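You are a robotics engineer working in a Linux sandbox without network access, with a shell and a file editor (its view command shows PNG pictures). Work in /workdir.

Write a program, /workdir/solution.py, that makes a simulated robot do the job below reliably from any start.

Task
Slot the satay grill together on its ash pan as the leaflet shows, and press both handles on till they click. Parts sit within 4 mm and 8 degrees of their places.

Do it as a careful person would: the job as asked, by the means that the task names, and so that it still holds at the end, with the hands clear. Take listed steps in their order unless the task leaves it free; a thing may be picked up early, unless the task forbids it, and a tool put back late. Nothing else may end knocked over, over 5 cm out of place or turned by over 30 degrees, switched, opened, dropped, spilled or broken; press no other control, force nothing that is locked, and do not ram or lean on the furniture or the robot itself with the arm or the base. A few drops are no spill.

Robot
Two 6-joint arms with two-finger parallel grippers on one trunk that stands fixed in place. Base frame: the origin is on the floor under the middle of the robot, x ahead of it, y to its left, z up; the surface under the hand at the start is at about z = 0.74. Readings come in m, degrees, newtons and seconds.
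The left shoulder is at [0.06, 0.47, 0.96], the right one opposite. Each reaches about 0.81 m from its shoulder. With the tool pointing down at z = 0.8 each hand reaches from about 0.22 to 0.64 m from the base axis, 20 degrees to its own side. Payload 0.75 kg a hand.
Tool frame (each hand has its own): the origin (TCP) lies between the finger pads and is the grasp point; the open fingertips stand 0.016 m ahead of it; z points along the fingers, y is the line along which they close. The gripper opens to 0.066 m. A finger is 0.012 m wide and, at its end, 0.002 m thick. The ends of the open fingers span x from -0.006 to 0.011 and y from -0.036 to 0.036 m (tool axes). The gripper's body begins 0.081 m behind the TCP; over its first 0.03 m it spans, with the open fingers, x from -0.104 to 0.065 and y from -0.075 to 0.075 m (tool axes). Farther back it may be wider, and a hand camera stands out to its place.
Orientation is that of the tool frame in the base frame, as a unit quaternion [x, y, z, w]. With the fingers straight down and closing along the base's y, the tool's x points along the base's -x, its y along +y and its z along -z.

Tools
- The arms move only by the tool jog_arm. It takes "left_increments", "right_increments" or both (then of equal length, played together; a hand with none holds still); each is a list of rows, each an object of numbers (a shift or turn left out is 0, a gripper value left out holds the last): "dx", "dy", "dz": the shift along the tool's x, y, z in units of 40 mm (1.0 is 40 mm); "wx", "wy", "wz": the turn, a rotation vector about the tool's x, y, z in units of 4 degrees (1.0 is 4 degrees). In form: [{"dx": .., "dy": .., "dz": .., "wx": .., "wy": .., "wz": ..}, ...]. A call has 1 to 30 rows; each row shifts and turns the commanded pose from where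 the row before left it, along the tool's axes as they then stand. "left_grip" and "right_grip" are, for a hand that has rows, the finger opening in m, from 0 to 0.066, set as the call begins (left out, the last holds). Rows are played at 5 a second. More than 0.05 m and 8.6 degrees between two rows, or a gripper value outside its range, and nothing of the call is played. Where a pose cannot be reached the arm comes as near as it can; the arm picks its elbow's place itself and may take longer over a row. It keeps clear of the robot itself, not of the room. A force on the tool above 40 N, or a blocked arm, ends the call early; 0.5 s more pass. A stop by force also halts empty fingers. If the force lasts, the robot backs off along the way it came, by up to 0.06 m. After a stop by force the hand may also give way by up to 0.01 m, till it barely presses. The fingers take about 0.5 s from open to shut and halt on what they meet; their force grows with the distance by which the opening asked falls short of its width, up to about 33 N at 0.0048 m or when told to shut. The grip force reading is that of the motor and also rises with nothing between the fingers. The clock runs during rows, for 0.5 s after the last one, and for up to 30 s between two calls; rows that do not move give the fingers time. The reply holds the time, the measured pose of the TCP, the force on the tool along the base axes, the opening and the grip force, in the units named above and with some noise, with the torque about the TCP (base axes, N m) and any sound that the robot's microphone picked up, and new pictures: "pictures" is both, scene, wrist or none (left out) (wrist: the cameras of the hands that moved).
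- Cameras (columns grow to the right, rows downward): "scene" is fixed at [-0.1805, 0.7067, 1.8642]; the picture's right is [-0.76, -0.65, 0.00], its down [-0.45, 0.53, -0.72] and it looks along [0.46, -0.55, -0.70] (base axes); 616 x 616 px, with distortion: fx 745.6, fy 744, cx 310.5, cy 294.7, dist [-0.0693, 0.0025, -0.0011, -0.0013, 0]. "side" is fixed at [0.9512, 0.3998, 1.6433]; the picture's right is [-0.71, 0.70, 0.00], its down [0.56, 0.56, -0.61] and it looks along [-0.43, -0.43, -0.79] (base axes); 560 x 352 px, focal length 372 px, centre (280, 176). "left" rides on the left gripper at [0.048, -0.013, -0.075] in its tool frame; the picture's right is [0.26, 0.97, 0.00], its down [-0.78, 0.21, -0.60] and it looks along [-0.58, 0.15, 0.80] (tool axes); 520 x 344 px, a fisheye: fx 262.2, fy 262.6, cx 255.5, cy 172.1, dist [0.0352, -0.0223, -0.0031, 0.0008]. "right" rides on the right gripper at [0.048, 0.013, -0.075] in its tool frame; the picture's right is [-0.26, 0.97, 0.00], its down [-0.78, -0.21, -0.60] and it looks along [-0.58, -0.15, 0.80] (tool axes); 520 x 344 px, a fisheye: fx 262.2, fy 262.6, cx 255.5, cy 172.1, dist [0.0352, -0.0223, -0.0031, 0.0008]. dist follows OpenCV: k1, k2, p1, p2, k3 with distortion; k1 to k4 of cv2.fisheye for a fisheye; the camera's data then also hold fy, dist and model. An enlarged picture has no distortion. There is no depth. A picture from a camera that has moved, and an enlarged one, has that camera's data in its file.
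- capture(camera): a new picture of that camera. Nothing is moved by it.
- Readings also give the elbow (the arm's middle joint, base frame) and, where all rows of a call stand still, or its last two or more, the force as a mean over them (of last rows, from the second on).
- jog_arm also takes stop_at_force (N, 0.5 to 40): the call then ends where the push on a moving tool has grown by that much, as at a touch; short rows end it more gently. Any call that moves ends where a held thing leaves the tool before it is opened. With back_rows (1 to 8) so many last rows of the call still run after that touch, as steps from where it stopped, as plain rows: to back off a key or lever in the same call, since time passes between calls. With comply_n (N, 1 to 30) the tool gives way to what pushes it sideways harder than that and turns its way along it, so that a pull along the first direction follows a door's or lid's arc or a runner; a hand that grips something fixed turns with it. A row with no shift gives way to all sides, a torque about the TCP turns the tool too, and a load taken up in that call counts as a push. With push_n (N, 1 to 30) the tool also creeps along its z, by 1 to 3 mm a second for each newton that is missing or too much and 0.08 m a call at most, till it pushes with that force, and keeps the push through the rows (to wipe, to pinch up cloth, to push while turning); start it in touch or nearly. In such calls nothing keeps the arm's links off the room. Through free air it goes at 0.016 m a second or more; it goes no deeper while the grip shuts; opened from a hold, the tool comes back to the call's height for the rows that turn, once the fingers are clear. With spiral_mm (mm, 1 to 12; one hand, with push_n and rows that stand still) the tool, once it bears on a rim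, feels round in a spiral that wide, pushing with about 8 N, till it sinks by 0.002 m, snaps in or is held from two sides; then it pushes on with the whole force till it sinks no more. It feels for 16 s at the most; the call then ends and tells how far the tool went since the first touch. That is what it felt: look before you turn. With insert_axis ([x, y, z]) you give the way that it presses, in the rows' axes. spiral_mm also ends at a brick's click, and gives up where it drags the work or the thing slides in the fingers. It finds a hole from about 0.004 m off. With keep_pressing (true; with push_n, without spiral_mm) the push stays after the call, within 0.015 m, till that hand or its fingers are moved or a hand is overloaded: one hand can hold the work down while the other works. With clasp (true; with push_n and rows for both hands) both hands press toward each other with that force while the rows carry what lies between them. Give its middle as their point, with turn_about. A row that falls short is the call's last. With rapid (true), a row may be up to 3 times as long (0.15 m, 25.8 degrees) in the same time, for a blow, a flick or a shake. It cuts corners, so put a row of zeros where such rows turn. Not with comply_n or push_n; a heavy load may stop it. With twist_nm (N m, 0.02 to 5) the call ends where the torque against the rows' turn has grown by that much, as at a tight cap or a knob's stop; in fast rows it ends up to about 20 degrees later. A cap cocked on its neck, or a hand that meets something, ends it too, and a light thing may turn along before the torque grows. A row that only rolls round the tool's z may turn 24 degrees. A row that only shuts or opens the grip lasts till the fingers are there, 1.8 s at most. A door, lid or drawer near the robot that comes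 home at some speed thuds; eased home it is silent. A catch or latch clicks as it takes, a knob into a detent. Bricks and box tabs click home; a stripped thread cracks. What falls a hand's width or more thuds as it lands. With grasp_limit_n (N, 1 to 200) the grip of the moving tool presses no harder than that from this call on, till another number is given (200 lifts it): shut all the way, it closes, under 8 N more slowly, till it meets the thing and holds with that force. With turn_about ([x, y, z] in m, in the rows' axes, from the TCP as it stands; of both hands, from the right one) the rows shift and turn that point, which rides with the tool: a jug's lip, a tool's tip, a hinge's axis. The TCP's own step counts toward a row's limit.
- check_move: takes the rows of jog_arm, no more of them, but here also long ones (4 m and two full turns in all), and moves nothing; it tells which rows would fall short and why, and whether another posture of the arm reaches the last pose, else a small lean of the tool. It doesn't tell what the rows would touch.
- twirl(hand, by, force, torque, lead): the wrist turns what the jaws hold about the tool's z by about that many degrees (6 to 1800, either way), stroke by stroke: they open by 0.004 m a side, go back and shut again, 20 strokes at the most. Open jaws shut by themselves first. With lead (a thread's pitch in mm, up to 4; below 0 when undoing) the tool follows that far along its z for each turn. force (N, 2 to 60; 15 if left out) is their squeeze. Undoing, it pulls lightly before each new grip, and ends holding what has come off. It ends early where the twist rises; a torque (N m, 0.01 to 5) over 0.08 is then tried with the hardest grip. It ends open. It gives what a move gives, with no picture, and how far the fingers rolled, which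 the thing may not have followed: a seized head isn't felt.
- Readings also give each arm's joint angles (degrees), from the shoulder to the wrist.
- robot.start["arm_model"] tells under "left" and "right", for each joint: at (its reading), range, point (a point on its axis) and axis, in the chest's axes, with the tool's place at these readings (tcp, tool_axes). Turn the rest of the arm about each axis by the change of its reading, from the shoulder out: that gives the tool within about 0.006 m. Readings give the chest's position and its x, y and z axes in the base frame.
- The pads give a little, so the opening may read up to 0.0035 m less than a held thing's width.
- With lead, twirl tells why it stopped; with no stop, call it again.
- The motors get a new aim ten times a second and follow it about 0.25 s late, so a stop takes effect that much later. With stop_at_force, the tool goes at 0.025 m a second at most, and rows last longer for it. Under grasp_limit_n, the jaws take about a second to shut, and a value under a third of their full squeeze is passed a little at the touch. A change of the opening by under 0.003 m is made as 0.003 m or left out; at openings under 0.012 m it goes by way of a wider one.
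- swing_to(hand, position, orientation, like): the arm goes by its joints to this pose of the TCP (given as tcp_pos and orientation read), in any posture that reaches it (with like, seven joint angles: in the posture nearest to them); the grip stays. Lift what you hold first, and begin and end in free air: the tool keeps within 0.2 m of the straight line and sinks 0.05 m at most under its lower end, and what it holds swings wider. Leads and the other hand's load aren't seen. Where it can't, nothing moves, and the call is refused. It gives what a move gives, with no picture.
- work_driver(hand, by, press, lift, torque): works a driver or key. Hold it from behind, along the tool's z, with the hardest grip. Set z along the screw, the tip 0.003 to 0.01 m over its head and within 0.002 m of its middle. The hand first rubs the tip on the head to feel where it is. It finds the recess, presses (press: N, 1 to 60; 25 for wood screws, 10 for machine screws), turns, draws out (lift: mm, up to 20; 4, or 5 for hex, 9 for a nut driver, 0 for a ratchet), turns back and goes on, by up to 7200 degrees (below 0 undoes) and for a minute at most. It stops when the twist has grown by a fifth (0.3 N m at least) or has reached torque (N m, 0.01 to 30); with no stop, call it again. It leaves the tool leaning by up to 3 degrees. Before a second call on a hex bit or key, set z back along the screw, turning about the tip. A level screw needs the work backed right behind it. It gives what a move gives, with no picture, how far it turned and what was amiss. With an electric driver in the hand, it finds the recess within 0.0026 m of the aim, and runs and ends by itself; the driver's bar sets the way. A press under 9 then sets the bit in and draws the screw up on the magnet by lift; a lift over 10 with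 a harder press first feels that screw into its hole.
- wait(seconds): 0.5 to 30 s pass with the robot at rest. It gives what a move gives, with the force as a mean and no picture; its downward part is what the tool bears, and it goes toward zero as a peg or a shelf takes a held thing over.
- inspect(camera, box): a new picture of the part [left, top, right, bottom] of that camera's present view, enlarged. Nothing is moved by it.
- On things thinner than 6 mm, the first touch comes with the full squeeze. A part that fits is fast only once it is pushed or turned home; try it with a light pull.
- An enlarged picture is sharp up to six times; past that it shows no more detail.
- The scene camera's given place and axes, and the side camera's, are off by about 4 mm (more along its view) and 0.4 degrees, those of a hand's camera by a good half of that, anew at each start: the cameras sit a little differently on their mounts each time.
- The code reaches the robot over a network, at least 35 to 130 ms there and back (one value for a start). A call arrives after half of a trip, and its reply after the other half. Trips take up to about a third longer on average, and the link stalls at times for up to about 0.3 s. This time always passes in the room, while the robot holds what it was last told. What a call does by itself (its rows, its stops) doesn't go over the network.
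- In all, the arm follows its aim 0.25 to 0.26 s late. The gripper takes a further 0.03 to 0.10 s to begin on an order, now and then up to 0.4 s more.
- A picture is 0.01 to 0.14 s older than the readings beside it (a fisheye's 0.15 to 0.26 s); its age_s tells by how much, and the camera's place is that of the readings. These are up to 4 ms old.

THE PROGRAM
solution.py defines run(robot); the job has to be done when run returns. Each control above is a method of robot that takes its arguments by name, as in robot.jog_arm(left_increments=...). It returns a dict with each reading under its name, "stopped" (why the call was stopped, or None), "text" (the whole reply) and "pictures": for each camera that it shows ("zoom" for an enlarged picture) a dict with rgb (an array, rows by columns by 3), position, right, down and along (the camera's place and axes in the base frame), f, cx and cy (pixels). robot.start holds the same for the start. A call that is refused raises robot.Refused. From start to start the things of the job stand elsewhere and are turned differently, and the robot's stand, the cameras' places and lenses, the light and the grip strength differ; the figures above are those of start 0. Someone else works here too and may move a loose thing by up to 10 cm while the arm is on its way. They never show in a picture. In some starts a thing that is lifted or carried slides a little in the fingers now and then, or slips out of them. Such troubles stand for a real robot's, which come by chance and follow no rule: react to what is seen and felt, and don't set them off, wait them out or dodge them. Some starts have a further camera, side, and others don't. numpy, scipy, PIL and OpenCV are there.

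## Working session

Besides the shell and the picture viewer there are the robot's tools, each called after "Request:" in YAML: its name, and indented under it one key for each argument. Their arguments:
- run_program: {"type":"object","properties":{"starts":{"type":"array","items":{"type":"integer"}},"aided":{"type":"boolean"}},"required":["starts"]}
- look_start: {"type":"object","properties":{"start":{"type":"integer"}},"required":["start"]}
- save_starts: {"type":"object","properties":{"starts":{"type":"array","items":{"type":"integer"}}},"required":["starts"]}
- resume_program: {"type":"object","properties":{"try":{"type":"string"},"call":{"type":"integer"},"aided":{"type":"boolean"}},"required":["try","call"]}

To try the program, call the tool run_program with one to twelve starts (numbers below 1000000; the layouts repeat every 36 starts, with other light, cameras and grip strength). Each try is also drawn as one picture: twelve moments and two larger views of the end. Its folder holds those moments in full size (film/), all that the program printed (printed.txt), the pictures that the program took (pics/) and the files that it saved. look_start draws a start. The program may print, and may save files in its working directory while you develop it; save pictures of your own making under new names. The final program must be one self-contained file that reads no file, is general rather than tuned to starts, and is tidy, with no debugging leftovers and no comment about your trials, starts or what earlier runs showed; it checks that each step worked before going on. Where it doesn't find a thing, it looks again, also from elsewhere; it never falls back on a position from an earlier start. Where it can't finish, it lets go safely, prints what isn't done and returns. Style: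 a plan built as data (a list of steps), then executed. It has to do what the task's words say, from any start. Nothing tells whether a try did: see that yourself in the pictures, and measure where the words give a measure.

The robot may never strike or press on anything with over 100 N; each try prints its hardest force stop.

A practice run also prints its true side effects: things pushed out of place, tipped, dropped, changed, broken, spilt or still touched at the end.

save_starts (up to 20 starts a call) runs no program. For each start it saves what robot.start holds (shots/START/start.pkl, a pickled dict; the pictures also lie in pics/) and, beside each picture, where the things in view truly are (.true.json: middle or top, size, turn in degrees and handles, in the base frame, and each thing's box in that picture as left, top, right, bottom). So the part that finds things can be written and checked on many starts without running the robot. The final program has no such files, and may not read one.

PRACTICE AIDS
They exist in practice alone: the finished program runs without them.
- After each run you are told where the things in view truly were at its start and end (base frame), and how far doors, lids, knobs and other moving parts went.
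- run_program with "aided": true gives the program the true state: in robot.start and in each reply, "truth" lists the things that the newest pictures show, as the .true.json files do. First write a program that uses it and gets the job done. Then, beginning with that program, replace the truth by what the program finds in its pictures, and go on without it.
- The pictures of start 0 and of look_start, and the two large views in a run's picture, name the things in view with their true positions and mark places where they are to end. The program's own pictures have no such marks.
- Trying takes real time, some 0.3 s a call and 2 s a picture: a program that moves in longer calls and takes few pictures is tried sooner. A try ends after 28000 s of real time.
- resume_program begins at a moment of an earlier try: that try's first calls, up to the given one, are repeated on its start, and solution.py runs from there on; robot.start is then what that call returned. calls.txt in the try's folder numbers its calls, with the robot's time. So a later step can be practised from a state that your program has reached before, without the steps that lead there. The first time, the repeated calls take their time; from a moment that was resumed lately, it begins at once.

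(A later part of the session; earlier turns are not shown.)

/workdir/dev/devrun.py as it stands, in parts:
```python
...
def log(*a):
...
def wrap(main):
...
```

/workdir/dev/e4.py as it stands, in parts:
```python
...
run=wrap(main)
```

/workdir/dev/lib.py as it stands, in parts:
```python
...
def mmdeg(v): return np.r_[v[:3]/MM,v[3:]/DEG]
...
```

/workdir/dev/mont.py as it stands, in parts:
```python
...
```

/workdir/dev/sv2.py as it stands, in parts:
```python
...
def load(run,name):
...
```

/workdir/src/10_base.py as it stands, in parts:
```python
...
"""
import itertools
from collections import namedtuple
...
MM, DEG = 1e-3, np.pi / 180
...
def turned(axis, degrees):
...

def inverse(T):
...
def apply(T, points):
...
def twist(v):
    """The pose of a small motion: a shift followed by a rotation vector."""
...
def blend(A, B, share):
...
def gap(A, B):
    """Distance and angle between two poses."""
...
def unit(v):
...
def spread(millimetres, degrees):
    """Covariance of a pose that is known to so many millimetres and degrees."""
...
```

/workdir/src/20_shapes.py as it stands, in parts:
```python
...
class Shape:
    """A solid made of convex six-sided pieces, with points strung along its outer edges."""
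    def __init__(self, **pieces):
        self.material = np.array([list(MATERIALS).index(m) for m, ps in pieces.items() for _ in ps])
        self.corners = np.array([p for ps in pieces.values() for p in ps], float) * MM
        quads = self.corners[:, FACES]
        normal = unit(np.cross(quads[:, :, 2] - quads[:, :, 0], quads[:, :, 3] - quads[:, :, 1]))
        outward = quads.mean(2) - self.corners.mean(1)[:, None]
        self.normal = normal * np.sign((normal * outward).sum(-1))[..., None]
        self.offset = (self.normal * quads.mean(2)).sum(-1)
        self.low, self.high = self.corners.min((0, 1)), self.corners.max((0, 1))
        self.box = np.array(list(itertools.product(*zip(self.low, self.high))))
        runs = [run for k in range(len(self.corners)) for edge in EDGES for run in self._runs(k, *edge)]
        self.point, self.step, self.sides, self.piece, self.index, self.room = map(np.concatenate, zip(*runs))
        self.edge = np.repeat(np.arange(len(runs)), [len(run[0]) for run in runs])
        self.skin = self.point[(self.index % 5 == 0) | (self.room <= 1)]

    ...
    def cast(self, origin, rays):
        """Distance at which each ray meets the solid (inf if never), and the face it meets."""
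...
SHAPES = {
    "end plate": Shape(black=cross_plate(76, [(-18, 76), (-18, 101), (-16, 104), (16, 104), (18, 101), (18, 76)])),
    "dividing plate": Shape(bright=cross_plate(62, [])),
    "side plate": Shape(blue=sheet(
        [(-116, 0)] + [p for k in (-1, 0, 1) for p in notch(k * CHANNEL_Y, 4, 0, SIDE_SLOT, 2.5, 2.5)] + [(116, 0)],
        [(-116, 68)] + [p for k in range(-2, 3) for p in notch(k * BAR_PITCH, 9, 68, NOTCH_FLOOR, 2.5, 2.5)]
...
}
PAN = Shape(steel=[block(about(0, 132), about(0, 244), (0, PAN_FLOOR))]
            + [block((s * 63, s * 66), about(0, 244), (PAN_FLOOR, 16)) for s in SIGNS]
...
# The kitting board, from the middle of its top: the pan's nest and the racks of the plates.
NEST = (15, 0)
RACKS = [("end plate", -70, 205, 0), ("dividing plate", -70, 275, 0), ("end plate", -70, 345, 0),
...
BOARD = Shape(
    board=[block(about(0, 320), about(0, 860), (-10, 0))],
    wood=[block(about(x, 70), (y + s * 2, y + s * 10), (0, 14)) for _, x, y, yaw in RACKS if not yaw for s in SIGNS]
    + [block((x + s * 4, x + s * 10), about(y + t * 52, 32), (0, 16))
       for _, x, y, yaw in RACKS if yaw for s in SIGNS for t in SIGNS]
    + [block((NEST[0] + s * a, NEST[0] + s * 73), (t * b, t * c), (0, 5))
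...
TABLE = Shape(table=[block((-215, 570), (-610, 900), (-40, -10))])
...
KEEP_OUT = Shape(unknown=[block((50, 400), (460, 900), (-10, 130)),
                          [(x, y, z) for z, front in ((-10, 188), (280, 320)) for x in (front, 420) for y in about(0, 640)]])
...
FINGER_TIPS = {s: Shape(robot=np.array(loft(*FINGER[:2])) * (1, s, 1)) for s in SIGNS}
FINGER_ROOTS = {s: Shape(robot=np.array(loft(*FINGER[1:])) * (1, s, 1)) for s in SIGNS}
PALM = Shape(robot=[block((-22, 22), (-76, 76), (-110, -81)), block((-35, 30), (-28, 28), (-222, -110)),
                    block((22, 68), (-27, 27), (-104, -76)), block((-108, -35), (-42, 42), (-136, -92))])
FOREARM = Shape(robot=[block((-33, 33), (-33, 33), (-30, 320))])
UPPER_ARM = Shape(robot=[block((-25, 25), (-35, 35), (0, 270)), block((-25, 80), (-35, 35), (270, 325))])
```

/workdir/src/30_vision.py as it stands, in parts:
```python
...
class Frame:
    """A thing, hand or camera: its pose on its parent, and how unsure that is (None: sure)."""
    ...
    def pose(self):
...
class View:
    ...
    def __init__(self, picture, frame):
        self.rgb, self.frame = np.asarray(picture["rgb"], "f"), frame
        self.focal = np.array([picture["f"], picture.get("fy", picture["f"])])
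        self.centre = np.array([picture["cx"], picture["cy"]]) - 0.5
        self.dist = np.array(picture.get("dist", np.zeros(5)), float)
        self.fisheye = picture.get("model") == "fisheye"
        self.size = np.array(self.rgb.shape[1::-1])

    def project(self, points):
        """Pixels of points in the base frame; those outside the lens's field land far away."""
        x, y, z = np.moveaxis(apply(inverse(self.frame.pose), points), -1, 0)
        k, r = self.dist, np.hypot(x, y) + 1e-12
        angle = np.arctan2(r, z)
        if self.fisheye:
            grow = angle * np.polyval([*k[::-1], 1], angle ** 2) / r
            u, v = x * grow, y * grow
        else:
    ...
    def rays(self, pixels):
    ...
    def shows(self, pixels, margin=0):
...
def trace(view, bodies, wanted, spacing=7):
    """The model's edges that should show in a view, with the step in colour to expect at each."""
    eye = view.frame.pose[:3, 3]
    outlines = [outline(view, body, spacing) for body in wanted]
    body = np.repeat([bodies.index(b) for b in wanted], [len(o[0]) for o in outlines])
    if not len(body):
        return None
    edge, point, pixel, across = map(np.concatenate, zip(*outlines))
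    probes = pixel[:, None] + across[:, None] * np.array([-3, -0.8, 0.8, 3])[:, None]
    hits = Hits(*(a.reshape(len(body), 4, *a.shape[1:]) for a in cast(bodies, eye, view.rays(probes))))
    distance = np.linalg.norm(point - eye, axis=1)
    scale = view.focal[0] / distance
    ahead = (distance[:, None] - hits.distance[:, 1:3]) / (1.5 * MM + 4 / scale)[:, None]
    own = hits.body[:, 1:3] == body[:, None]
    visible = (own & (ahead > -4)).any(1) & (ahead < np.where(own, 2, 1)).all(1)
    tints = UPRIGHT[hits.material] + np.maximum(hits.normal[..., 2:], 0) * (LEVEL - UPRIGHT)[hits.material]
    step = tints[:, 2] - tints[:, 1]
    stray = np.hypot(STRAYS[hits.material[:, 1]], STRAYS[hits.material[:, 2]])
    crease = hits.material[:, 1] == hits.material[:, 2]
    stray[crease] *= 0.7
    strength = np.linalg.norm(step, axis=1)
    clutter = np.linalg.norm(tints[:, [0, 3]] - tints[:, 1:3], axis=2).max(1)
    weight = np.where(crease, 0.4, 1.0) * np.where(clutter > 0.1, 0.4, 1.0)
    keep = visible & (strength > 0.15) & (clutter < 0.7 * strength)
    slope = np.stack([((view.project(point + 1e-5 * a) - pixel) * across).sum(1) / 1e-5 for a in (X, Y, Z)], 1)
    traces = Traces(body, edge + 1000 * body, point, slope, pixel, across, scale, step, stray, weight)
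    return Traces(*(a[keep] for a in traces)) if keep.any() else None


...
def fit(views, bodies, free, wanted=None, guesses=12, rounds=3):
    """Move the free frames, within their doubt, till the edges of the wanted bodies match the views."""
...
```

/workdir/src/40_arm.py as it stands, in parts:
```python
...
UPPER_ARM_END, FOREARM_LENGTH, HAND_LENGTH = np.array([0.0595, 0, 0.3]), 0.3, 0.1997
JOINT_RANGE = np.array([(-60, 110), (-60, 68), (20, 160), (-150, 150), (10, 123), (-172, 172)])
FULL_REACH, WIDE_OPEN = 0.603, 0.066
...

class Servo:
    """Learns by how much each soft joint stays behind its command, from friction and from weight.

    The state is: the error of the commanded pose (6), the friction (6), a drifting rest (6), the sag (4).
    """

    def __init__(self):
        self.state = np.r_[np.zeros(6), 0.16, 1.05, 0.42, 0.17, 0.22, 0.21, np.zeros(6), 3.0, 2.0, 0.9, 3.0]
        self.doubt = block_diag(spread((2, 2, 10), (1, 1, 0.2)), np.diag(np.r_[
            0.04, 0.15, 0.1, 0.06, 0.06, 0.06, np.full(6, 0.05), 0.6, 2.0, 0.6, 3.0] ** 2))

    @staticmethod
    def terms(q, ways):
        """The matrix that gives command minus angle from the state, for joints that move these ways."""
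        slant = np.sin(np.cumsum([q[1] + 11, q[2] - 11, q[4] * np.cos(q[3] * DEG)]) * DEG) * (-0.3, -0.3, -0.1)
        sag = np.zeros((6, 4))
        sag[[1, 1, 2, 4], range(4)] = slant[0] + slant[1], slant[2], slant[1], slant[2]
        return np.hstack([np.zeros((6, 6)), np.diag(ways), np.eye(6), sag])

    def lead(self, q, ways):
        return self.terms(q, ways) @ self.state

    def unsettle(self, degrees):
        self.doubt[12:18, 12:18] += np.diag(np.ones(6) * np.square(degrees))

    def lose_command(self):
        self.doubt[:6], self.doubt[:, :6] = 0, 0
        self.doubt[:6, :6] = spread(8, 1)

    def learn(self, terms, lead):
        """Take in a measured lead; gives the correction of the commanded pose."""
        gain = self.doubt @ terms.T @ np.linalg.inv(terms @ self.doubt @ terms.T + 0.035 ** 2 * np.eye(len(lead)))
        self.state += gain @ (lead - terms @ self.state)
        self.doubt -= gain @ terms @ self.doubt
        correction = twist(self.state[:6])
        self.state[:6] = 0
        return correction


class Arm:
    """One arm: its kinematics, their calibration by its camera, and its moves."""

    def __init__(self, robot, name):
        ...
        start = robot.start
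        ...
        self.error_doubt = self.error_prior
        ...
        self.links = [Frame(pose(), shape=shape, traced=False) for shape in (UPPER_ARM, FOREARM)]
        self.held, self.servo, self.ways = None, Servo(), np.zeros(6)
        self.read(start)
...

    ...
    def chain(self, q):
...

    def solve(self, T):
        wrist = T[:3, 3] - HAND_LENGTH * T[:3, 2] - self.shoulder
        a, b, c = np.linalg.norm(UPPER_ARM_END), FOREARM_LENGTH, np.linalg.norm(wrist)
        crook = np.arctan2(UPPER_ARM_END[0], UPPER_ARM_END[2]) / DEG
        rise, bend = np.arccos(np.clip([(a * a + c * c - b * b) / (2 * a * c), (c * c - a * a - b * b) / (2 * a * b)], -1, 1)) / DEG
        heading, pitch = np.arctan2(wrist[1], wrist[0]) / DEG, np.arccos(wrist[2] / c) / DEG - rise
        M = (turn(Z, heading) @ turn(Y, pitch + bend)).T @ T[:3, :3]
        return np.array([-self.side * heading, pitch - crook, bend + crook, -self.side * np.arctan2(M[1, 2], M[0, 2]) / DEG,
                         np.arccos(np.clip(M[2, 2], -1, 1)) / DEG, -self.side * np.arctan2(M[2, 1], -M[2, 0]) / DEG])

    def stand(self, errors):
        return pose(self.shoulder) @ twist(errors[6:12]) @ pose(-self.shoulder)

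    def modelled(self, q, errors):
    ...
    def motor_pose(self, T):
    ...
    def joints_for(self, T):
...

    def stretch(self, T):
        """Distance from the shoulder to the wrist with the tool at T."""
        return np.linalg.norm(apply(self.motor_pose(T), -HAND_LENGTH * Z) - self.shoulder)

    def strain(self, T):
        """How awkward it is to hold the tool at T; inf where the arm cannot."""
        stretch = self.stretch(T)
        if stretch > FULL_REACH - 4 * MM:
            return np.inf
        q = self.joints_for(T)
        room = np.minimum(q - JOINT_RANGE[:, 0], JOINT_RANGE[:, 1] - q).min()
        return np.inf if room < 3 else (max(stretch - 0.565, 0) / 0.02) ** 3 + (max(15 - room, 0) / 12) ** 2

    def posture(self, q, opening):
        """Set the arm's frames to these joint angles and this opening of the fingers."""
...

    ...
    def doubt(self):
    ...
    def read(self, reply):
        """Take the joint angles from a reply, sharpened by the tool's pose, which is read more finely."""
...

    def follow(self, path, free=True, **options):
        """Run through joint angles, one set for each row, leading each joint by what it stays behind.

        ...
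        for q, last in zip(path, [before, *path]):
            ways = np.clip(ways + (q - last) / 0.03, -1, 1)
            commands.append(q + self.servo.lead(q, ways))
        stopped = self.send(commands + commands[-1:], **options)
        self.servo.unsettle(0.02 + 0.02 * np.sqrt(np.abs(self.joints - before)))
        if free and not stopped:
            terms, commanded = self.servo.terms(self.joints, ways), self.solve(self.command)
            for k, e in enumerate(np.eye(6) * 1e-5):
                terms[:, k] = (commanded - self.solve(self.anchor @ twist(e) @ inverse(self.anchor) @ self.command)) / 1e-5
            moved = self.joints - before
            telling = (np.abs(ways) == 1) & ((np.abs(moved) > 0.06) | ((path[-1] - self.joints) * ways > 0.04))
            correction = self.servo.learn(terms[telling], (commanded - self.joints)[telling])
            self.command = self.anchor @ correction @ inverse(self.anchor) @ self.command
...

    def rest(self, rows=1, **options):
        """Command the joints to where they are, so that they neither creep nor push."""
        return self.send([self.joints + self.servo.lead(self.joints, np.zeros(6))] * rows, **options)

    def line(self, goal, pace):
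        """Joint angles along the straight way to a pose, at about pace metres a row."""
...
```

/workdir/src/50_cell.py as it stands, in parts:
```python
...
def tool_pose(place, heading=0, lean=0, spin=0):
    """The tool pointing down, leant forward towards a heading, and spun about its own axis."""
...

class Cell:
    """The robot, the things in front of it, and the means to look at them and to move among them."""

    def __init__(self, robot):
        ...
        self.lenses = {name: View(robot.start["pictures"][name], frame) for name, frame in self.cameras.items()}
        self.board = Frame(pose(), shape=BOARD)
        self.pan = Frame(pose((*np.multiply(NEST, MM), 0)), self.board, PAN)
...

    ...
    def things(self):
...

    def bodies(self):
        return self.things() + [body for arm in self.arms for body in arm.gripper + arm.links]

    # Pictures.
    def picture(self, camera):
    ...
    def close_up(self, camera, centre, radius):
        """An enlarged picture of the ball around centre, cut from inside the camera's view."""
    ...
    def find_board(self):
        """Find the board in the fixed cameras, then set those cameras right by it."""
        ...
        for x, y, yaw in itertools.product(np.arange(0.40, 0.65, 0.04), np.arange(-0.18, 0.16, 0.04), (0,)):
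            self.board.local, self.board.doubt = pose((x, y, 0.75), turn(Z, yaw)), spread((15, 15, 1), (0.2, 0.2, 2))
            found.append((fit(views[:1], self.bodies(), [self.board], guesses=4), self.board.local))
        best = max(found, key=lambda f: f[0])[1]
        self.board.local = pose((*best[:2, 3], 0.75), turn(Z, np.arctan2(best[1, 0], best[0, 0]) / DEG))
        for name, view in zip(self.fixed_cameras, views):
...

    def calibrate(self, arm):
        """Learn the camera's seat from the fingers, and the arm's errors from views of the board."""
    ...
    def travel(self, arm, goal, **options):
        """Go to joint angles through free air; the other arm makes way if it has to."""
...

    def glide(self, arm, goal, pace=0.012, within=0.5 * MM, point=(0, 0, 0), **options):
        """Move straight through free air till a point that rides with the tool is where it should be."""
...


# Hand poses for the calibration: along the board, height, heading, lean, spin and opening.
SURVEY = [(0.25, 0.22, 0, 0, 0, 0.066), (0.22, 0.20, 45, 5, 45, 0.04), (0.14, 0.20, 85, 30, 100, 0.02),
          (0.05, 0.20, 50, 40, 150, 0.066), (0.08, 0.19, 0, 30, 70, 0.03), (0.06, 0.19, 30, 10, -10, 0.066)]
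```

```bash
cd /workdir; cat > dev/sv3.py <<'E'
import sys;sys.path.insert(0,'/workdir/dev')
from sv2 import *
def jacA(a,q):
    U,Lo,H=a.chain(q);s=-a.side;w=H[:3,3]-HAND_LENGTH*H[:3,2]
    ax=[s*Z,U[:3,1],U[:3,1],s*Lo[:3,2],Lo[:3,1],s*H[:3,2]];pt=[U[:3,3],U[:3,3],Lo[:3,3],w,w,w]
    ax=np.array(ax);return np.vstack([np.cross(ax,H[:3,3]-np.array(pt)).T,ax.T]),H
def sim(a,D,E,lam,tp,tr,w,sub=2):
    q=a.solve(E@D[0][1][0]);out=[];W=np.r_[1,1,1,w,w,w]
    for d in D:
        for A,B in zip(d[1],d[1][1:]):
            for k in range(sub):
                T=E@(blend(A,B,(k+1)/sub) if k+1<sub else B)
                for it in range(40):
                    J,H=jacA(a,q);e=np.r_[T[:3,3]-H[:3,3],cv2.Rodrigues(T[:3,:3]@H[:3,:3].T)[0].ravel()]
                    if np.linalg.norm(e[:3])<tp and np.linalg.norm(e[3:])<tr:break
                    J=J*W[:,None];q=q+J.T@np.linalg.solve(J@J.T+lam**2*np.eye(6),e*W)/DEG
        out.append(q-a.solve(E@d[1][-1]))
    return np.array(out)
def fitit(a,D,ok,dev):
    A=a.anchor;sag=np.array([Servo.terms(d[3],np.zeros(6))[:,18:] for d in D]);dq=np.array([d[3]-d[2] for d in D]);m=(np.abs(dq)>2)&ok[:,None]
    def res(p): return (np.array([a.solve(A@twist(p[:6]*1e-3)@inverse(A)@d[1][-1])-d[3] for d in D])+dev-np.sign(dq)*p[6:12]-sag@p[12:])*m
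    r=least_squares(lambda p:np.r_[res(p).ravel(),(p[12:]-[3,2,1,3])*0.01],np.r_[np.zeros(6),np.ones(6)*.3,3,2,1,3],loss='soft_l1',f_scale=0.1);p=r.x
    return A@twist(p[:6]*1e-3)@inverse(A),p,np.abs(res(p)).sum(0)/m.sum(0),res(p)
if __name__=='__main__':
    S=[]
    for run,h in(('006_start0','left'),('006_start0','right'),('004_start5','left'),('004_start8','right')):
        a,D=load(run,h)
        if run[2]=='6':D=[d for d in D if d[0]<120]
        ok=np.array([not(run[2]=='6' and(94<=d[0]<=104)) for d in D]);E,p,e,_=fitit(a,D,ok,0);print(run,h,p,e);S.append((a,D,ok,E))
    for lam,tp,tr,w in itertools.product((0.02,0.05,0.1),(.0005,.001,.002),(.01,.02),(1,.3)):
        print(lam,tp,tr,w,[round(fitit(a,D,ok,sim(a,D,E,lam,tp,tr,w))[2].sum(),2) for a,D,ok,E in S[:3]],flush=True)
E
timeout 500 python3 dev/sv3.py
```

```text
006_start0 left [ -0.68   0.51  10.79 -21.88 -12.19   1.76   0.14   1.25   0.32   0.23   0.18   0.08   3.13   5.88   1.78   1.39] [0.08 0.34 0.18 0.16 0.14 0.17]
006_start0 right [  1.15  -0.53   5.69   3.39 -13.4   -0.71   0.14   0.7    0.25  -0.02   0.28   0.33   1.56  -3.32   1.91  -5.45] [0.08 0.09 0.16 0.16 0.11 0.12]
004_start5 left [ -0.85   1.43   8.39 -17.69  -7.19  -0.8    0.11   1.07   0.41   0.23   0.16   0.16   2.71   2.41   0.46   2.42] [0.08 0.13 0.17 0.12 0.15 0.21]
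004_start8 right [  0.79   0.18   6.76   9.14 -15.65  -1.06   0.18   0.96   0.4    0.18   0.28   0.21   2.55   2.79   1.56  -1.78] [0.08 0.08 0.15 0.18 0.18 0.19]
0.02 0.0005 0.01 1 [np.float64(1.08), np.float64(0.73), np.float64(0.87)]
0.02 0.0005 0.01 0.3 [np.float64(1.09), np.float64(0.73), np.float64(0.87)]
0.02 0.0005 0.02 1 [np.float64(1.79), np.float64(0.73), np.float64(0.87)]
0.02 0.0005 0.02 0.3 [np.float64(1.81), np.float64(0.74), np.float64(0.87)]
0.02 0.001 0.01 1 [np.float64(1.08), np.float64(0.73), np.float64(0.87)]
0.02 0.001 0.01 0.3 [np.float64(1.09), np.float64(0.75), np.float64(0.87)]
0.02 0.001 0.02 1 [np.float64(1.78), np.float64(0.73), np.float64(0.87)]
0.02 0.001 0.02 0.3 [np.float64(1.81), np.float64(0.75), np.float64(0.87)]
0.02 0.002 0.01 1 [np.float64(1.08), np.float64(0.73), np.float64(0.87)]
0.02 0.002 0.01 0.3 [np.float64(1.09), np.float64(0.75), np.float64(0.87)]
0.02 0.002 0.02 1 [np.float64(1.76), np.float64(1.0), np.float64(0.87)]
0.02 0.002 0.02 0.3 [np.float64(1.8), np.float64(1.0), np.float64(0.87)]
0.05 0.0005 0.01 1 [np.float64(1.1), np.float64(0.73), np.float64(0.88)]
0.05 0.0005 0.01 0.3 [np.float64(1.14), np.float64(0.79), np.float64(0.98)]
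0.05 0.0005 0.02 1 [np.float64(1.77), np.float64(0.74), np.float64(0.88)]
0.05 0.0005 0.02 0.3 [np.float64(1.81), np.float64(0.8), np.float64(0.98)]
0.05 0.001 0.01 1 [np.float64(1.12), np.float64(0.73), np.float64(0.9)]
0.05 0.001 0.01 0.3 [np.float64(1.34), np.float64(0.76), np.float64(0.99)]
0.05 0.001 0.02 1 [np.float64(1.87), np.float64(0.74), np.float64(0.9)]
0.05 0.001 0.02 0.3 [np.float64(2.02), np.float64(0.84), np.float64(0.99)]
0.05 0.002 0.01 1 [np.float64(1.14), np.float64(0.76), np.float64(0.9)]
0.05 0.002 0.01 0.3 [np.float64(1.4), np.float64(0.76), np.float64(0.99)]
0.05 0.002 0.02 1 [np.float64(1.84), np.float64(0.78), np.float64(0.9)]
0.05 0.002 0.02 0.3 [np.float64(2.08), np.float64(0.84), np.float64(0.99)]
0.1 0.0005 0.01 1 [np.float64(1.07), np.float64(0.74), np.float64(0.88)]
0.1 0.0005 0.01 0.3 [np.float64(1.17), np.float64(0.88), np.float64(0.99)]
0.1 0.0005 0.02 1 [np.float64(1.76), np.float64(0.74), np.float64(0.88)]
0.1 0.0005 0.02 0.3 [np.float64(1.65), np.float64(0.86), np.float64(0.99)]
0.1 0.001 0.01 1 [np.float64(1.13), np.float64(0.76), np.float64(0.93)]
0.1 0.001 0.01 0.3 [np.float64(1.4), np.float64(1.11), np.float64(1.19)]
0.1 0.001 0.02 1 [np.float64(1.81), np.float64(0.77), np.float64(0.93)]
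0.1 0.001 0.02 0.3 [np.float64(1.9), np.float64(1.12), np.float64(1.19)]
0.1 0.002 0.01 1 [np.float64(1.24), np.float64(0.83), np.float64(1.14)]
0.1 0.002 0.01 0.3 [np.float64(1.6), np.float64(1.25), np.float64(1.75)]
0.1 0.002 0.02 1 [np.float64(1.95), np.float64(0.93), np.float64(1.14)]
0.1 0.002 0.02 0.3 [np.float64(1.99), np.float64(1.53), np.float64(1.84)]
```

```bash
cd /workdir; cat > dev/sv4.py <<'E'
import sys;sys.path.insert(0,'/workdir/dev')
from sv3 import *
R=[];Cs=[];Ct=[];Q=[];DQ=[]
for run in('004_start5','004_start8','004_start17'):
  for h in HANDS:
    a,D=load(run,h);ok=np.ones(len(D),bool);E,p,e,r=fitit(a,D,ok,0)
    for d,x in zip(D,r):
        if (x!=0).all():
            J,H=jacA(a,d[3]);v=J@(x*DEG);R.append(x);Cs.append(mmdeg(v));Q.append(d[3]);DQ.append(d[3]-d[2])
R=np.array(R);Cs=np.array(Cs);print(len(R));mad=lambda x:1.48*np.median(np.abs(x),0)
print(mad(R));print(np.corrcoef(np.clip(R,-.6,.6).T));print(mad(Cs));print(np.corrcoef(np.clip(Cs,-3,3).T));print('lag1',[round(np.corrcoef(Cs[1:,k],Cs[:-1,k])[0,1],2) for k in range(6)])
print(np.c_[R,Cs][:25])
E
python3 dev/sv4.py
```

```text
147
[0.09 0.12 0.26 0.17 0.25 0.23]
[[ 1.    0.19 -0.14 -0.5   0.02  0.56]
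 [ 0.19  1.   -0.6  -0.25  0.4   0.17]
 [-0.14 -0.6   1.    0.1  -0.79 -0.02]
 [-0.5  -0.25  0.1   1.    0.01 -0.6 ]
 [ 0.02  0.4  -0.79  0.01  1.   -0.08]
 [ 0.56  0.17 -0.02 -0.6  -0.08  1.  ]]
[0.69 0.77 1.18 0.17 0.16 0.18]
[[ 1.    0.03  0.2   0.13 -0.3   0.06]
 [ 0.03  1.    0.08  0.34 -0.12  0.08]
 [ 0.2   0.08  1.   -0.13 -0.33 -0.05]
 [ 0.13  0.34 -0.13  1.    0.07 -0.1 ]
 [-0.3  -0.12 -0.33  0.07  1.    0.02]
 [ 0.06  0.08 -0.05 -0.1   0.02  1.  ]]
lag1 [np.float64(0.23), np.float64(-0.01), np.float64(0.08), np.float64(0.06), np.float64(-0.02), np.float64(0.0)]
[[ 0.03  0.06 -0.21  0.17  0.4  -0.13 -1.07 -0.64  0.99 -0.18  0.09 -0.39]
 [-0.18  0.29 -0.13  0.36 -0.03 -0.28  1.4   0.19 -0.91 -0.21  0.07  0.15]
 [ 0.07  0.03 -0.    0.11 -0.06  0.08 -0.5  -0.67 -0.12 -0.11  0.09  0.05]
 [-0.01 -0.09  0.12  0.11  0.07 -0.12 -0.7   0.42  0.06  0.03  0.15 -0.08]
 [ 0.14  0.51 -0.68 -0.14  0.49  0.21 -0.45 -1.26 -1.76  0.23  0.28 -0.21]
 [-0.01 -0.32  0.85  0.05 -0.68 -0.31 -0.3   0.24 -1.15 -0.08 -0.14 -0.28]
 [ 0.04  0.06 -0.23  0.1   0.25  0.04 -0.64 -0.26  0.57  0.04  0.12  0.05]
 [ 0.05 -0.05  0.18  0.06 -0.31  0.21 -0.13 -0.15 -0.2  -0.16 -0.01  0.25]
 [ 0.02 -0.01  0.21 -0.24 -0.41  0.36  0.32  0.7  -0.72  0.01 -0.12  0.31]
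 [ 0.11  0.05 -0.   -0.   -0.09  0.03 -0.58 -0.63 -0.46  0.02  0.   -0.02]
 [-0.14 -0.06  0.24  0.07 -0.    0.19  0.48  1.31 -0.8   0.08  0.28  0.3 ]
 [-0.09 -0.2   0.27  0.12 -0.03 -0.17 -0.84  0.79  0.19 -0.09  0.05 -0.04]
 [ 0.15  0.11 -0.02 -0.06 -0.09  0.06 -0.09 -0.92 -0.71  0.06 -0.02 -0.1 ]
 [-0.13  0.3  -0.01 -0.01  0.09 -0.24  0.45  0.68 -1.97  0.31  0.2  -0.1 ]
 [-0.12  0.02 -0.04 -0.02  0.01 -0.46  0.89  0.66  0.11  0.25  0.02 -0.26]
 [-0.01 -0.02 -0.01 -0.08 -0.01  0.44  0.17  0.24  0.07  0.13  0.12  0.37]
 [ 0.02 -0.07  0.26 -0.11 -0.33 -0.13  0.13  0.1  -0.64 -0.04 -0.17 -0.21]
 [-0.    0.08  0.01 -0.18  0.07  0.11 -0.05  0.72 -0.8   0.24  0.07  0.08]
 [ 0.06 -0.13  0.12 -0.05 -0.03  0.03 -0.52 -0.04  0.45  0.02 -0.06 -0.05]
 [ 0.02  0.24  0.09  0.25 -0.13 -0.1  -0.22 -0.93 -1.59 -0.13  0.28 -0.06]
 [-0.11 -0.17  0.36 -0.09 -0.42 -0.13  0.11 -0.74 -0.25  0.02 -0.08  0.27]
 [ 0.19  0.2   0.2  -0.8  -0.18  0.69 -0.06  0.13 -1.8  -0.21 -0.32  0.05]
 [ 0.03 -0.16  0.09 -0.14 -0.04 -0.06 -0.33 -0.32  0.57 -0.07 -0.19  0.11]
 [-0.04 -0.12  0.38  0.08 -0.5  -0.23  0.16 -0.1  -0.84  0.22 -0.13  0.12]
 [ 0.02 -0.02 -0.22  0.15  0.18  0.15 -0.11  0.65  1.32  0.19  0.11 -0.16]]
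```

```bash
cd /workdir
python3 - <<'E'
import re
s=open('/workdir/src/40_arm.py').read()
a=s.index('class Servo:');b=s.index('class Arm:')
s=s[:a]+'''class Servo:
    """Learns by how much each soft joint stays behind its command, from friction and from weight.

    The state is: the error of the commanded pose, the friction, a drifting rest and the give
    under a load (six numbers each), and the arm's own sag (four).
    """

    def __init__(self):
        self.state = np.r_[np.zeros(6), 0.15, 1.05, 0.4, 0.19, 0.22, 0.2, np.zeros(6),
                           0, 0.45, 0.2, 1.0, 0.6, 0.6, 2.8, 2.5, 1.1, 1.0]
        self.doubt = block_diag(spread((2, 2, 10), (1, 1, 0.2)), np.diag(np.r_[
            0.04, 0.15, 0.08, 0.05, 0.05, 0.05, np.full(6, 0.05), 0, 0.2, 0.15, 0.4, 0.4, 0.4, 0.5, 1.5, 0.5, 2.0] ** 2))

    @staticmethod
    def terms(q, ways, load):
        """The matrix that gives command minus angle from the state, for joints that move these ways."""
        slant = np.sin(np.cumsum([q[1] + 11, q[2] - 11, q[4] * np.cos(q[3] * DEG)]) * DEG) * (-0.3, -0.3, -0.1)
        sag = np.zeros((6, 4))
        sag[[1, 1, 2, 4], range(4)] = slant[0] + slant[1], slant[2], slant[1], slant[2]
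        return np.hstack([np.zeros((6, 6)), np.diag(ways), np.eye(6), np.diag(load), sag])

    def unsettle(self, degrees):
        self.doubt[12:18, 12:18] += np.diag(np.square(degrees * np.array([0.5, 2, 1, 1, 1, 1])))

    def lose_command(self):
        self.doubt[:6], self.doubt[:, :6] = 0, 0
        self.doubt[:6, :6] = spread(8, 1)

    def learn(self, terms, lead):
        """Take in a measured lead; gives the correction of the commanded pose."""
        noise = terms[:, :6] @ spread(0.6, 0.16) @ terms[:, :6].T + 0.06 ** 2 * np.eye(len(lead))
        gain = self.doubt @ terms.T @ np.linalg.inv(terms @ self.doubt @ terms.T + noise)
        self.state += gain @ (lead - terms @ self.state)
        self.doubt -= gain @ terms @ self.doubt
        correction = twist(self.state[:6])
        self.state[:6] = 0
        return correction


'''+s[b:]
s=s.replace('''    def learn(self, terms, lead):''','''    def learn(self, terms, lead, aim):''').replace('noise = terms[:, :6] @ spread(0.6, 0.16) @ terms[:, :6].T','noise = aim @ spread(0.6, 0.16) @ aim.T').replace('"""Take in a measured lead; gives the correction of the commanded pose."""','"""Take in a measured lead, given how the joints follow the aim; gives the correction of the command."""')
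a=s.index('    def solve(self, T):');b=s.index('    def stand(')
s=s[:a]+'''    def solve(self, T):
        """Joint angles for one pose of the tool, or for a stack of them."""
        x, y, z = (T[..., :3, 3] - HAND_LENGTH * T[..., :3, 2] - self.shoulder).T
        a, b, c = np.linalg.norm(UPPER_ARM_END), FOREARM_LENGTH, np.sqrt(x * x + y * y + z * z)
        crook = np.arctan2(UPPER_ARM_END[0], UPPER_ARM_END[2])
        rise, bend = np.arccos(np.clip([(a * a + c * c - b * b) / (2 * a * c), (c * c - a * a - b * b) / (2 * a * b)], -1, 1))
        heading, pitch = np.arctan2(y, x), np.arccos(z / c) - rise
        forearm = Rotation.from_euler("ZY", np.stack([heading, pitch + bend], -1)).as_matrix()
        u, v, w = (forearm.swapaxes(-1, -2) @ T[..., :3, :3]).T
        return np.stack([-self.side * heading, pitch - crook, bend + crook, -self.side * np.arctan2(w[1], w[0]),
                         np.arccos(np.clip(w[2], -1, 1)), -self.side * np.arctan2(v[2], -u[2])], -1) / DEG

'''+s[b:]
a=s.index('    def stretch(self, T):');b=s.index('    def posture(')
s=s[:a]+'''    def stretch(self, T):
        """Distance from the shoulder to the wrist with the tool at T."""
        T = self.motor_pose(T)
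        return np.linalg.norm(T[..., :3, 3] - HAND_LENGTH * T[..., :3, 2] - self.shoulder, axis=-1)

    def strain(self, T):
        """How awkward it is to hold the tool at T; inf where the arm cannot."""
        stretch, q = self.stretch(T), self.joints_for(T)
        room = np.minimum(q - JOINT_RANGE[:, 0], JOINT_RANGE[:, 1] - q).min(-1)
        strain = (np.maximum(stretch - 0.565, 0) / 0.018) ** 3 + (np.maximum(18 - room, 0) / 9) ** 3
        return np.where((stretch > FULL_REACH - 3 * MM) | (room < 2), np.inf, strain)

'''+s[b:]
s=s.replace('''    def follow(self, path, free=True, **options):''','''    def terms(self, q, ways):
        """The servo model's terms, with the torques that it takes to bear what the hand holds."""
        load = np.zeros(6)
        if self.held:
            upper, lower, hand = self.chain(q)
            axes = [Z, upper[:3, 1], upper[:3, 1], -self.side * lower[:3, 2], lower[:3, 1], -self.side * hand[:3, 2]]
            pivots = [self.shoulder] * 2 + [lower[:3, 3]] + [apply(hand, -HAND_LENGTH * Z)] * 3
            levers = apply(hand @ self.held.local, self.held.shape.middle) - pivots
            load = np.cross(axes, levers)[:, 2] * WEIGHTS[self.held.kind]
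        return self.servo.terms(q, ways, load)

    def follow(self, path, free=True, **options):''')
s=s.replace("commands.append(q + self.servo.lead(q, ways))","commands.append(q + self.terms(q, ways) @ self.servo.state)")
s=s.replace("self.servo.unsettle(0.02 + 0.02 * np.sqrt(np.abs(self.joints - before)))","self.servo.unsettle(0.01 + 0.008 * np.sqrt(np.abs(self.joints - before)))")
s=s.replace('''            terms, commanded = self.servo.terms(self.joints, ways), self.solve(self.command)
            for k, e in enumerate(np.eye(6) * 1e-5):
                terms[:, k] = (commanded - self.solve(self.anchor @ twist(e) @ inverse(self.anchor) @ self.command)) / 1e-5
''','''            terms, commanded = self.terms(self.joints, ways), self.solve(self.command)
            nudges = np.array([twist(e) for e in np.eye(6) * 1e-5])
            terms[:, :6] = (commanded - self.solve(self.anchor @ nudges @ inverse(self.anchor) @ self.command)).T / 1e-5
            aim = (commanded - self.solve(self.command @ nudges)).T / 1e-5
''')
s=s.replace("(commanded - self.joints)[telling])","(commanded - self.joints)[telling], aim[telling])")
s=s.replace("telling = (np.abs(ways) == 1) & ((np.abs(moved) > 0.06) | ((path[-1] - self.joints) * ways > 0.04))","telling = (np.abs(ways) == 1) & ((np.abs(moved) > 0.1) | ((path[-1] - self.joints) * ways > 0.06))")
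s=s.replace("ways = np.clip(ways + (q - last) / 0.03, -1, 1)","ways = np.clip(ways + (q - last) / (0.05, 0.04, 0.1, 0.15, 0.15, 0.2), -1, 1)")
s=s.replace("self.joints + self.servo.lead(self.joints, np.zeros(6))","self.joints + self.terms(self.joints, np.zeros(6)) @ self.servo.state")
s=s.replace("self.held, self.servo, self.ways = None, Servo(), np.zeros(6)","self.held, self.servo = None, Servo()")
open('/workdir/src/40_arm.py','w').write(s)
s=open('/workdir/src/20_shapes.py').read()
s=s.replace('''        self.box = np.array(''','''        self.middle = (self.low + self.high) / 2
        self.box = np.array(''')
s=s.replace('''PAN = Shape(''','''WEIGHTS = {"end plate": 2.3, "dividing plate": 1.7, "side plate": 3.4, "grate": 2.5, "bar": 0.6, "handle": 0.2}
PAN = Shape(''')
open('/workdir/src/20_shapes.py','w').write(s)
E
cat > dev/t5.py <<'E'
import sys;sys.path.insert(0,'/workdir/dev')
from lib import *
L=pickle.load(open('/workdir/runs/006_start0/log.pkl','rb'))
class Rb: pass
rb=Rb();rb.start=L[0][2]
for h in HANDS:
    a=Arm(rb,h);rng=np.random.default_rng(0);Q=rng.uniform(*JOINT_RANGE.T,(2000,6));Q[:,1]=np.abs(Q[:,1]);Q[:,2]=np.clip(Q[:,2],20,110);T=np.array([a.chain(q)[-1] for q in Q]);t=time.time();S=a.solve(T);print(time.time()-t,np.abs(S-Q).max(),a.solve(T[0])-Q[0],a.strain(T[0]),a.strain(T[:3]))
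E
python3 dev/t5.py
```

```text
0.0033996105194091797 9.947598300641403e-13 [0. 0. 0. 0. 0. 0.] inf [ inf  inf 0.25]
0.0027489662170410156 9.947598300641403e-13 [0. 0. 0. 0. 0. 0.] inf [ inf  inf 0.25]
```

```bash
cd /workdir; python3 - <<'E'
s=open('/workdir/src/30_vision.py').read()
s=s.replace('''        self.size = np.array(self.rgb.shape[1::-1])
''','''        self.size = np.array(self.rgb.shape[1::-1])
        self.blinds, self.seen, self.match = [], 0, 0.0

    def frozen(self, moving):
        """This view as it stays valid after the camera and the moving bodies have gone elsewhere."""
        view = copy.copy(self)
        view.frame = Frame(self.frame.pose)
        view.blinds = [Frame(body.pose, shape=body.shape, traced=False) for body in moving]
        return view
''')
s=s.replace("for a in cast(bodies, eye, view.rays(probes))))","for a in cast(bodies + view.blinds, eye, view.rays(probes))))")
open('/workdir/src/30_vision.py','w').write(s)
s=open('/workdir/src/10_base.py').read()
s=s.replace("import itertools","import copy\nimport itertools")
open('/workdir/src/10_base.py','w').write(s)
s=open('/workdir/src/50_cell.py').read()
s=s.replace("self.board = Frame(pose(), shape=BOARD)","self.board = Frame(pose((0.5, 0, BOARD_TOP)), shape=BOARD)").replace("pose((x, y, 0.75), turn","pose((x, y, BOARD_TOP), turn").replace("(*best[:2, 3], 0.75)","(*best[:2, 3], BOARD_TOP)")
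s=s.replace('''    def bodies(self):
        return self.things() + [body for arm in self.arms for body in arm.gripper + arm.links]
''','''    def limbs(self):
        return [body for arm in self.arms for body in arm.gripper + arm.links]

    def bodies(self):
        return self.things() + self.limbs()
''')
a=s.index('    def glide(')
s=s[:a]+'''    def glide(self, arm, goal, pace=0.012, within=1.2 * MM, point=(0, 0, 0), **options):
        """Move straight through free air till a point that rides with the tool is where it should be."""
        for k in range(6):
            stopped = arm.follow(arm.line(goal, pace), **options)
            miss = gap(arm.hand.pose @ pose(point), goal @ pose(point))
            if miss[0] < within and miss[1] < 600 * within:
                break
        log('glide', arm.name, k + 1, 'miss %.2f mm %.2f deg' % (miss[0] / MM, miss[1]), stopped or '')

    def aim_camera(self, arm, points, dislike, postures=()):
        """Bring an arm's camera to where it sees these points, from a direction that is little disliked.

        The arm keeps clear of the given postures of the other one. Tells whether it found such a place.
        """
        other, centre = self.other(arm), (points.min(0) + points.max(0)) / 2
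        eyes = np.concatenate([pose(centre) @ VIEWPOINTS, [arm.camera.pose]])
        tools, offsets = eyes @ inverse(arm.camera.local), eyes[:, :3, 3] - centre
        joints = arm.joints_for(tools)
        costs = (arm.strain(tools) + 8 * np.linalg.norm(offsets, axis=1) + dislike(unit(offsets))
                 + np.sqrt(np.abs(joints - arm.joints).max(1) / 150))
        best, choice, free = np.inf, None, 0
        for k in np.argsort(costs)[:300]:
            if costs[k] >= best or free > 30:
                break
            rooms = []
            for q in [*postures, other.joints]:
                other.posture(q, other.opening)
                rooms.append(self.room(arm, joints[k], WIDE_OPEN) if min(rooms, default=1) >= 0.03 else 0)
            if min(rooms) >= 0.03:
                arm.posture(joints[k], WIDE_OPEN)
                cost, free = costs[k] + 6 * (1 - self.visible(self.lenses[arm.name], points).mean()), free + 1
                arm.posture(arm.joints, arm.opening)
                if cost < best:
                    best, choice = cost, k
        log('aim', arm.name, best, free, offsets[choice] if choice is not None else None)
        if choice is not None and (choice < len(VIEWPOINTS) or arm.opening < WIDE_OPEN - 4 * MM):
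            self.travel(arm, joints[choice])
            if arm.opening < WIDE_OPEN - 4 * MM:
                arm.rest(2, grip=WIDE_OPEN)
        return choice is not None

    def visible(self, view, points):
        """Which of these points a view shows, with nothing in front of them."""
        eye = view.frame.pose[:3, 3]
        hits = cast(self.bodies(), eye, unit(points - eye))
        return view.shows(view.project(points), 12) & (hits.distance > np.linalg.norm(points - eye, axis=1) - 6 * MM)


'''
s=s.replace('''class Cell:''','''# Hand poses for the calibration: along the board, height, heading, lean, spin and opening.
SURVEY = [(0.25, 0.22, 0, 0, 0, 0.066), (0.22, 0.20, 45, 5, 45, 0.04), (0.14, 0.20, 85, 30, 100, 0.02),
          (0.05, 0.20, 50, 40, 150, 0.066), (0.08, 0.19, 0, 30, 70, 0.03), (0.06, 0.19, 30, 10, -10, 0.066)]
# Poses of a hand's camera that show the origin a little above the picture's middle, clear of the fingers.
VIEWPOINTS = np.array([tool_pose((0, 0, 0), heading, lean, spin) @ pose(-distance * Z) @ turned(X, -10)
                       for heading in range(0, 360, 20) for lean in (10, 28, 45, 62)
                       for spin in range(0, 360, 45) for distance in (0.21, 0.28, 0.36)])


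class Cell:''')
open('/workdir/src/50_cell.py','w').write(s)
s=open('/workdir/src/20_shapes.py').read()
s=s.replace("NEST = (15, 0)","BOARD_TOP, NEST = 0.75, (15, 0)")
open('/workdir/src/20_shapes.py','w').write(s)
E
cat >> dev/devrun.py <<'E'
class _P(pickle.Pickler):
    def persistent_id(s,o):
        if isinstance(o,Rec): return ('robot',)
        if isinstance(o,Shape): return ('shape',_shapes().index(o))
        if isinstance(o,np.ndarray) and o.ndim==3 and o.dtype==np.float32 and o.shape[2]==3 and o.shape[0]>300: return ('img',cv2.imencode('.png',o.astype(np.uint8))[1].tobytes())
class _U(pickle.Unpickler):
    def persistent_load(s,p):
        return _R[0] if p[0]=='robot' else _shapes()[p[1]] if p[0]=='shape' else cv2.imdecode(np.frombuffer(p[1],np.uint8),1).astype('f')
def _shapes(): return [*SHAPES.values(),PAN,BOARD,TABLE,KEEP_OUT,*FINGER_TIPS.values(),*FINGER_ROOTS.values(),PALM,FOREARM,UPPER_ARM]
def dump(o,f):
    with open(f,'wb') as h:_P(h).dump(o)
def undump(f): return _U(open(f,'rb')).load()
E
cat > dev/e5.py <<'E'
import sys;sys.path.insert(0,'/workdir/dev')
from lib import *
def main(robot):
    c=Cell(robot);L,R=c.arms
    for a in c.arms: c.travel(a,RESTING)
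    c.find_board();log(c.board.local[:3,3]*1000)
    c.calibrate(R)
    views=[]
    for x,y in((-0.1,-0.21),(0.08,-0.21),(0.08,-0.38),(-0.1,-0.38)):
        ctr=apply(c.board.pose,(x,y,0.01));pts=ctr+np.array([(a,b,0) for a in np.linspace(-.1,.1,5) for b in np.linspace(-.1,.1,5)])
        c.aim_camera(R,pts,lambda d:4*(1-d[:,2]));R.rest()
        v=c.picture('right');R.hand.doubt=R.doubt();fit([v],c.bodies(),[R.hand],c.things());log(v.seen,v.match);views.append(v.frozen(c.limbs()))
    c.travel(R,RESTING)
    for x,y in((-0.1,-0.21),(0.08,-0.21),(0.08,-0.38),(-0.1,-0.38)):
        for n in c.fixed_cameras: views.append(c.close_up(n,apply(c.board.pose,(x,y,0.01)),0.16).frozen(c.limbs()))
    dump((c,views,robot.capture(camera='scene')['truth']),'survey.pkl')
run=wrap(main)
E
cp dev/e5.py solution.py; python3 -c "
import sys;sys.path.insert(0,'dev')
from lib import *
print(VIEWPOINTS.shape)"; df -h /workdir | tail -1; du -sh runs; free -m
```

```text
(1728, 4, 4)
/dev/vda        252G  1.7G   80G   2% /
217M	runs
               total        used        free      shared  buff/cache   available
Mem:            3984         352        3583          13         268        3632
Swap:              0           0           0
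```

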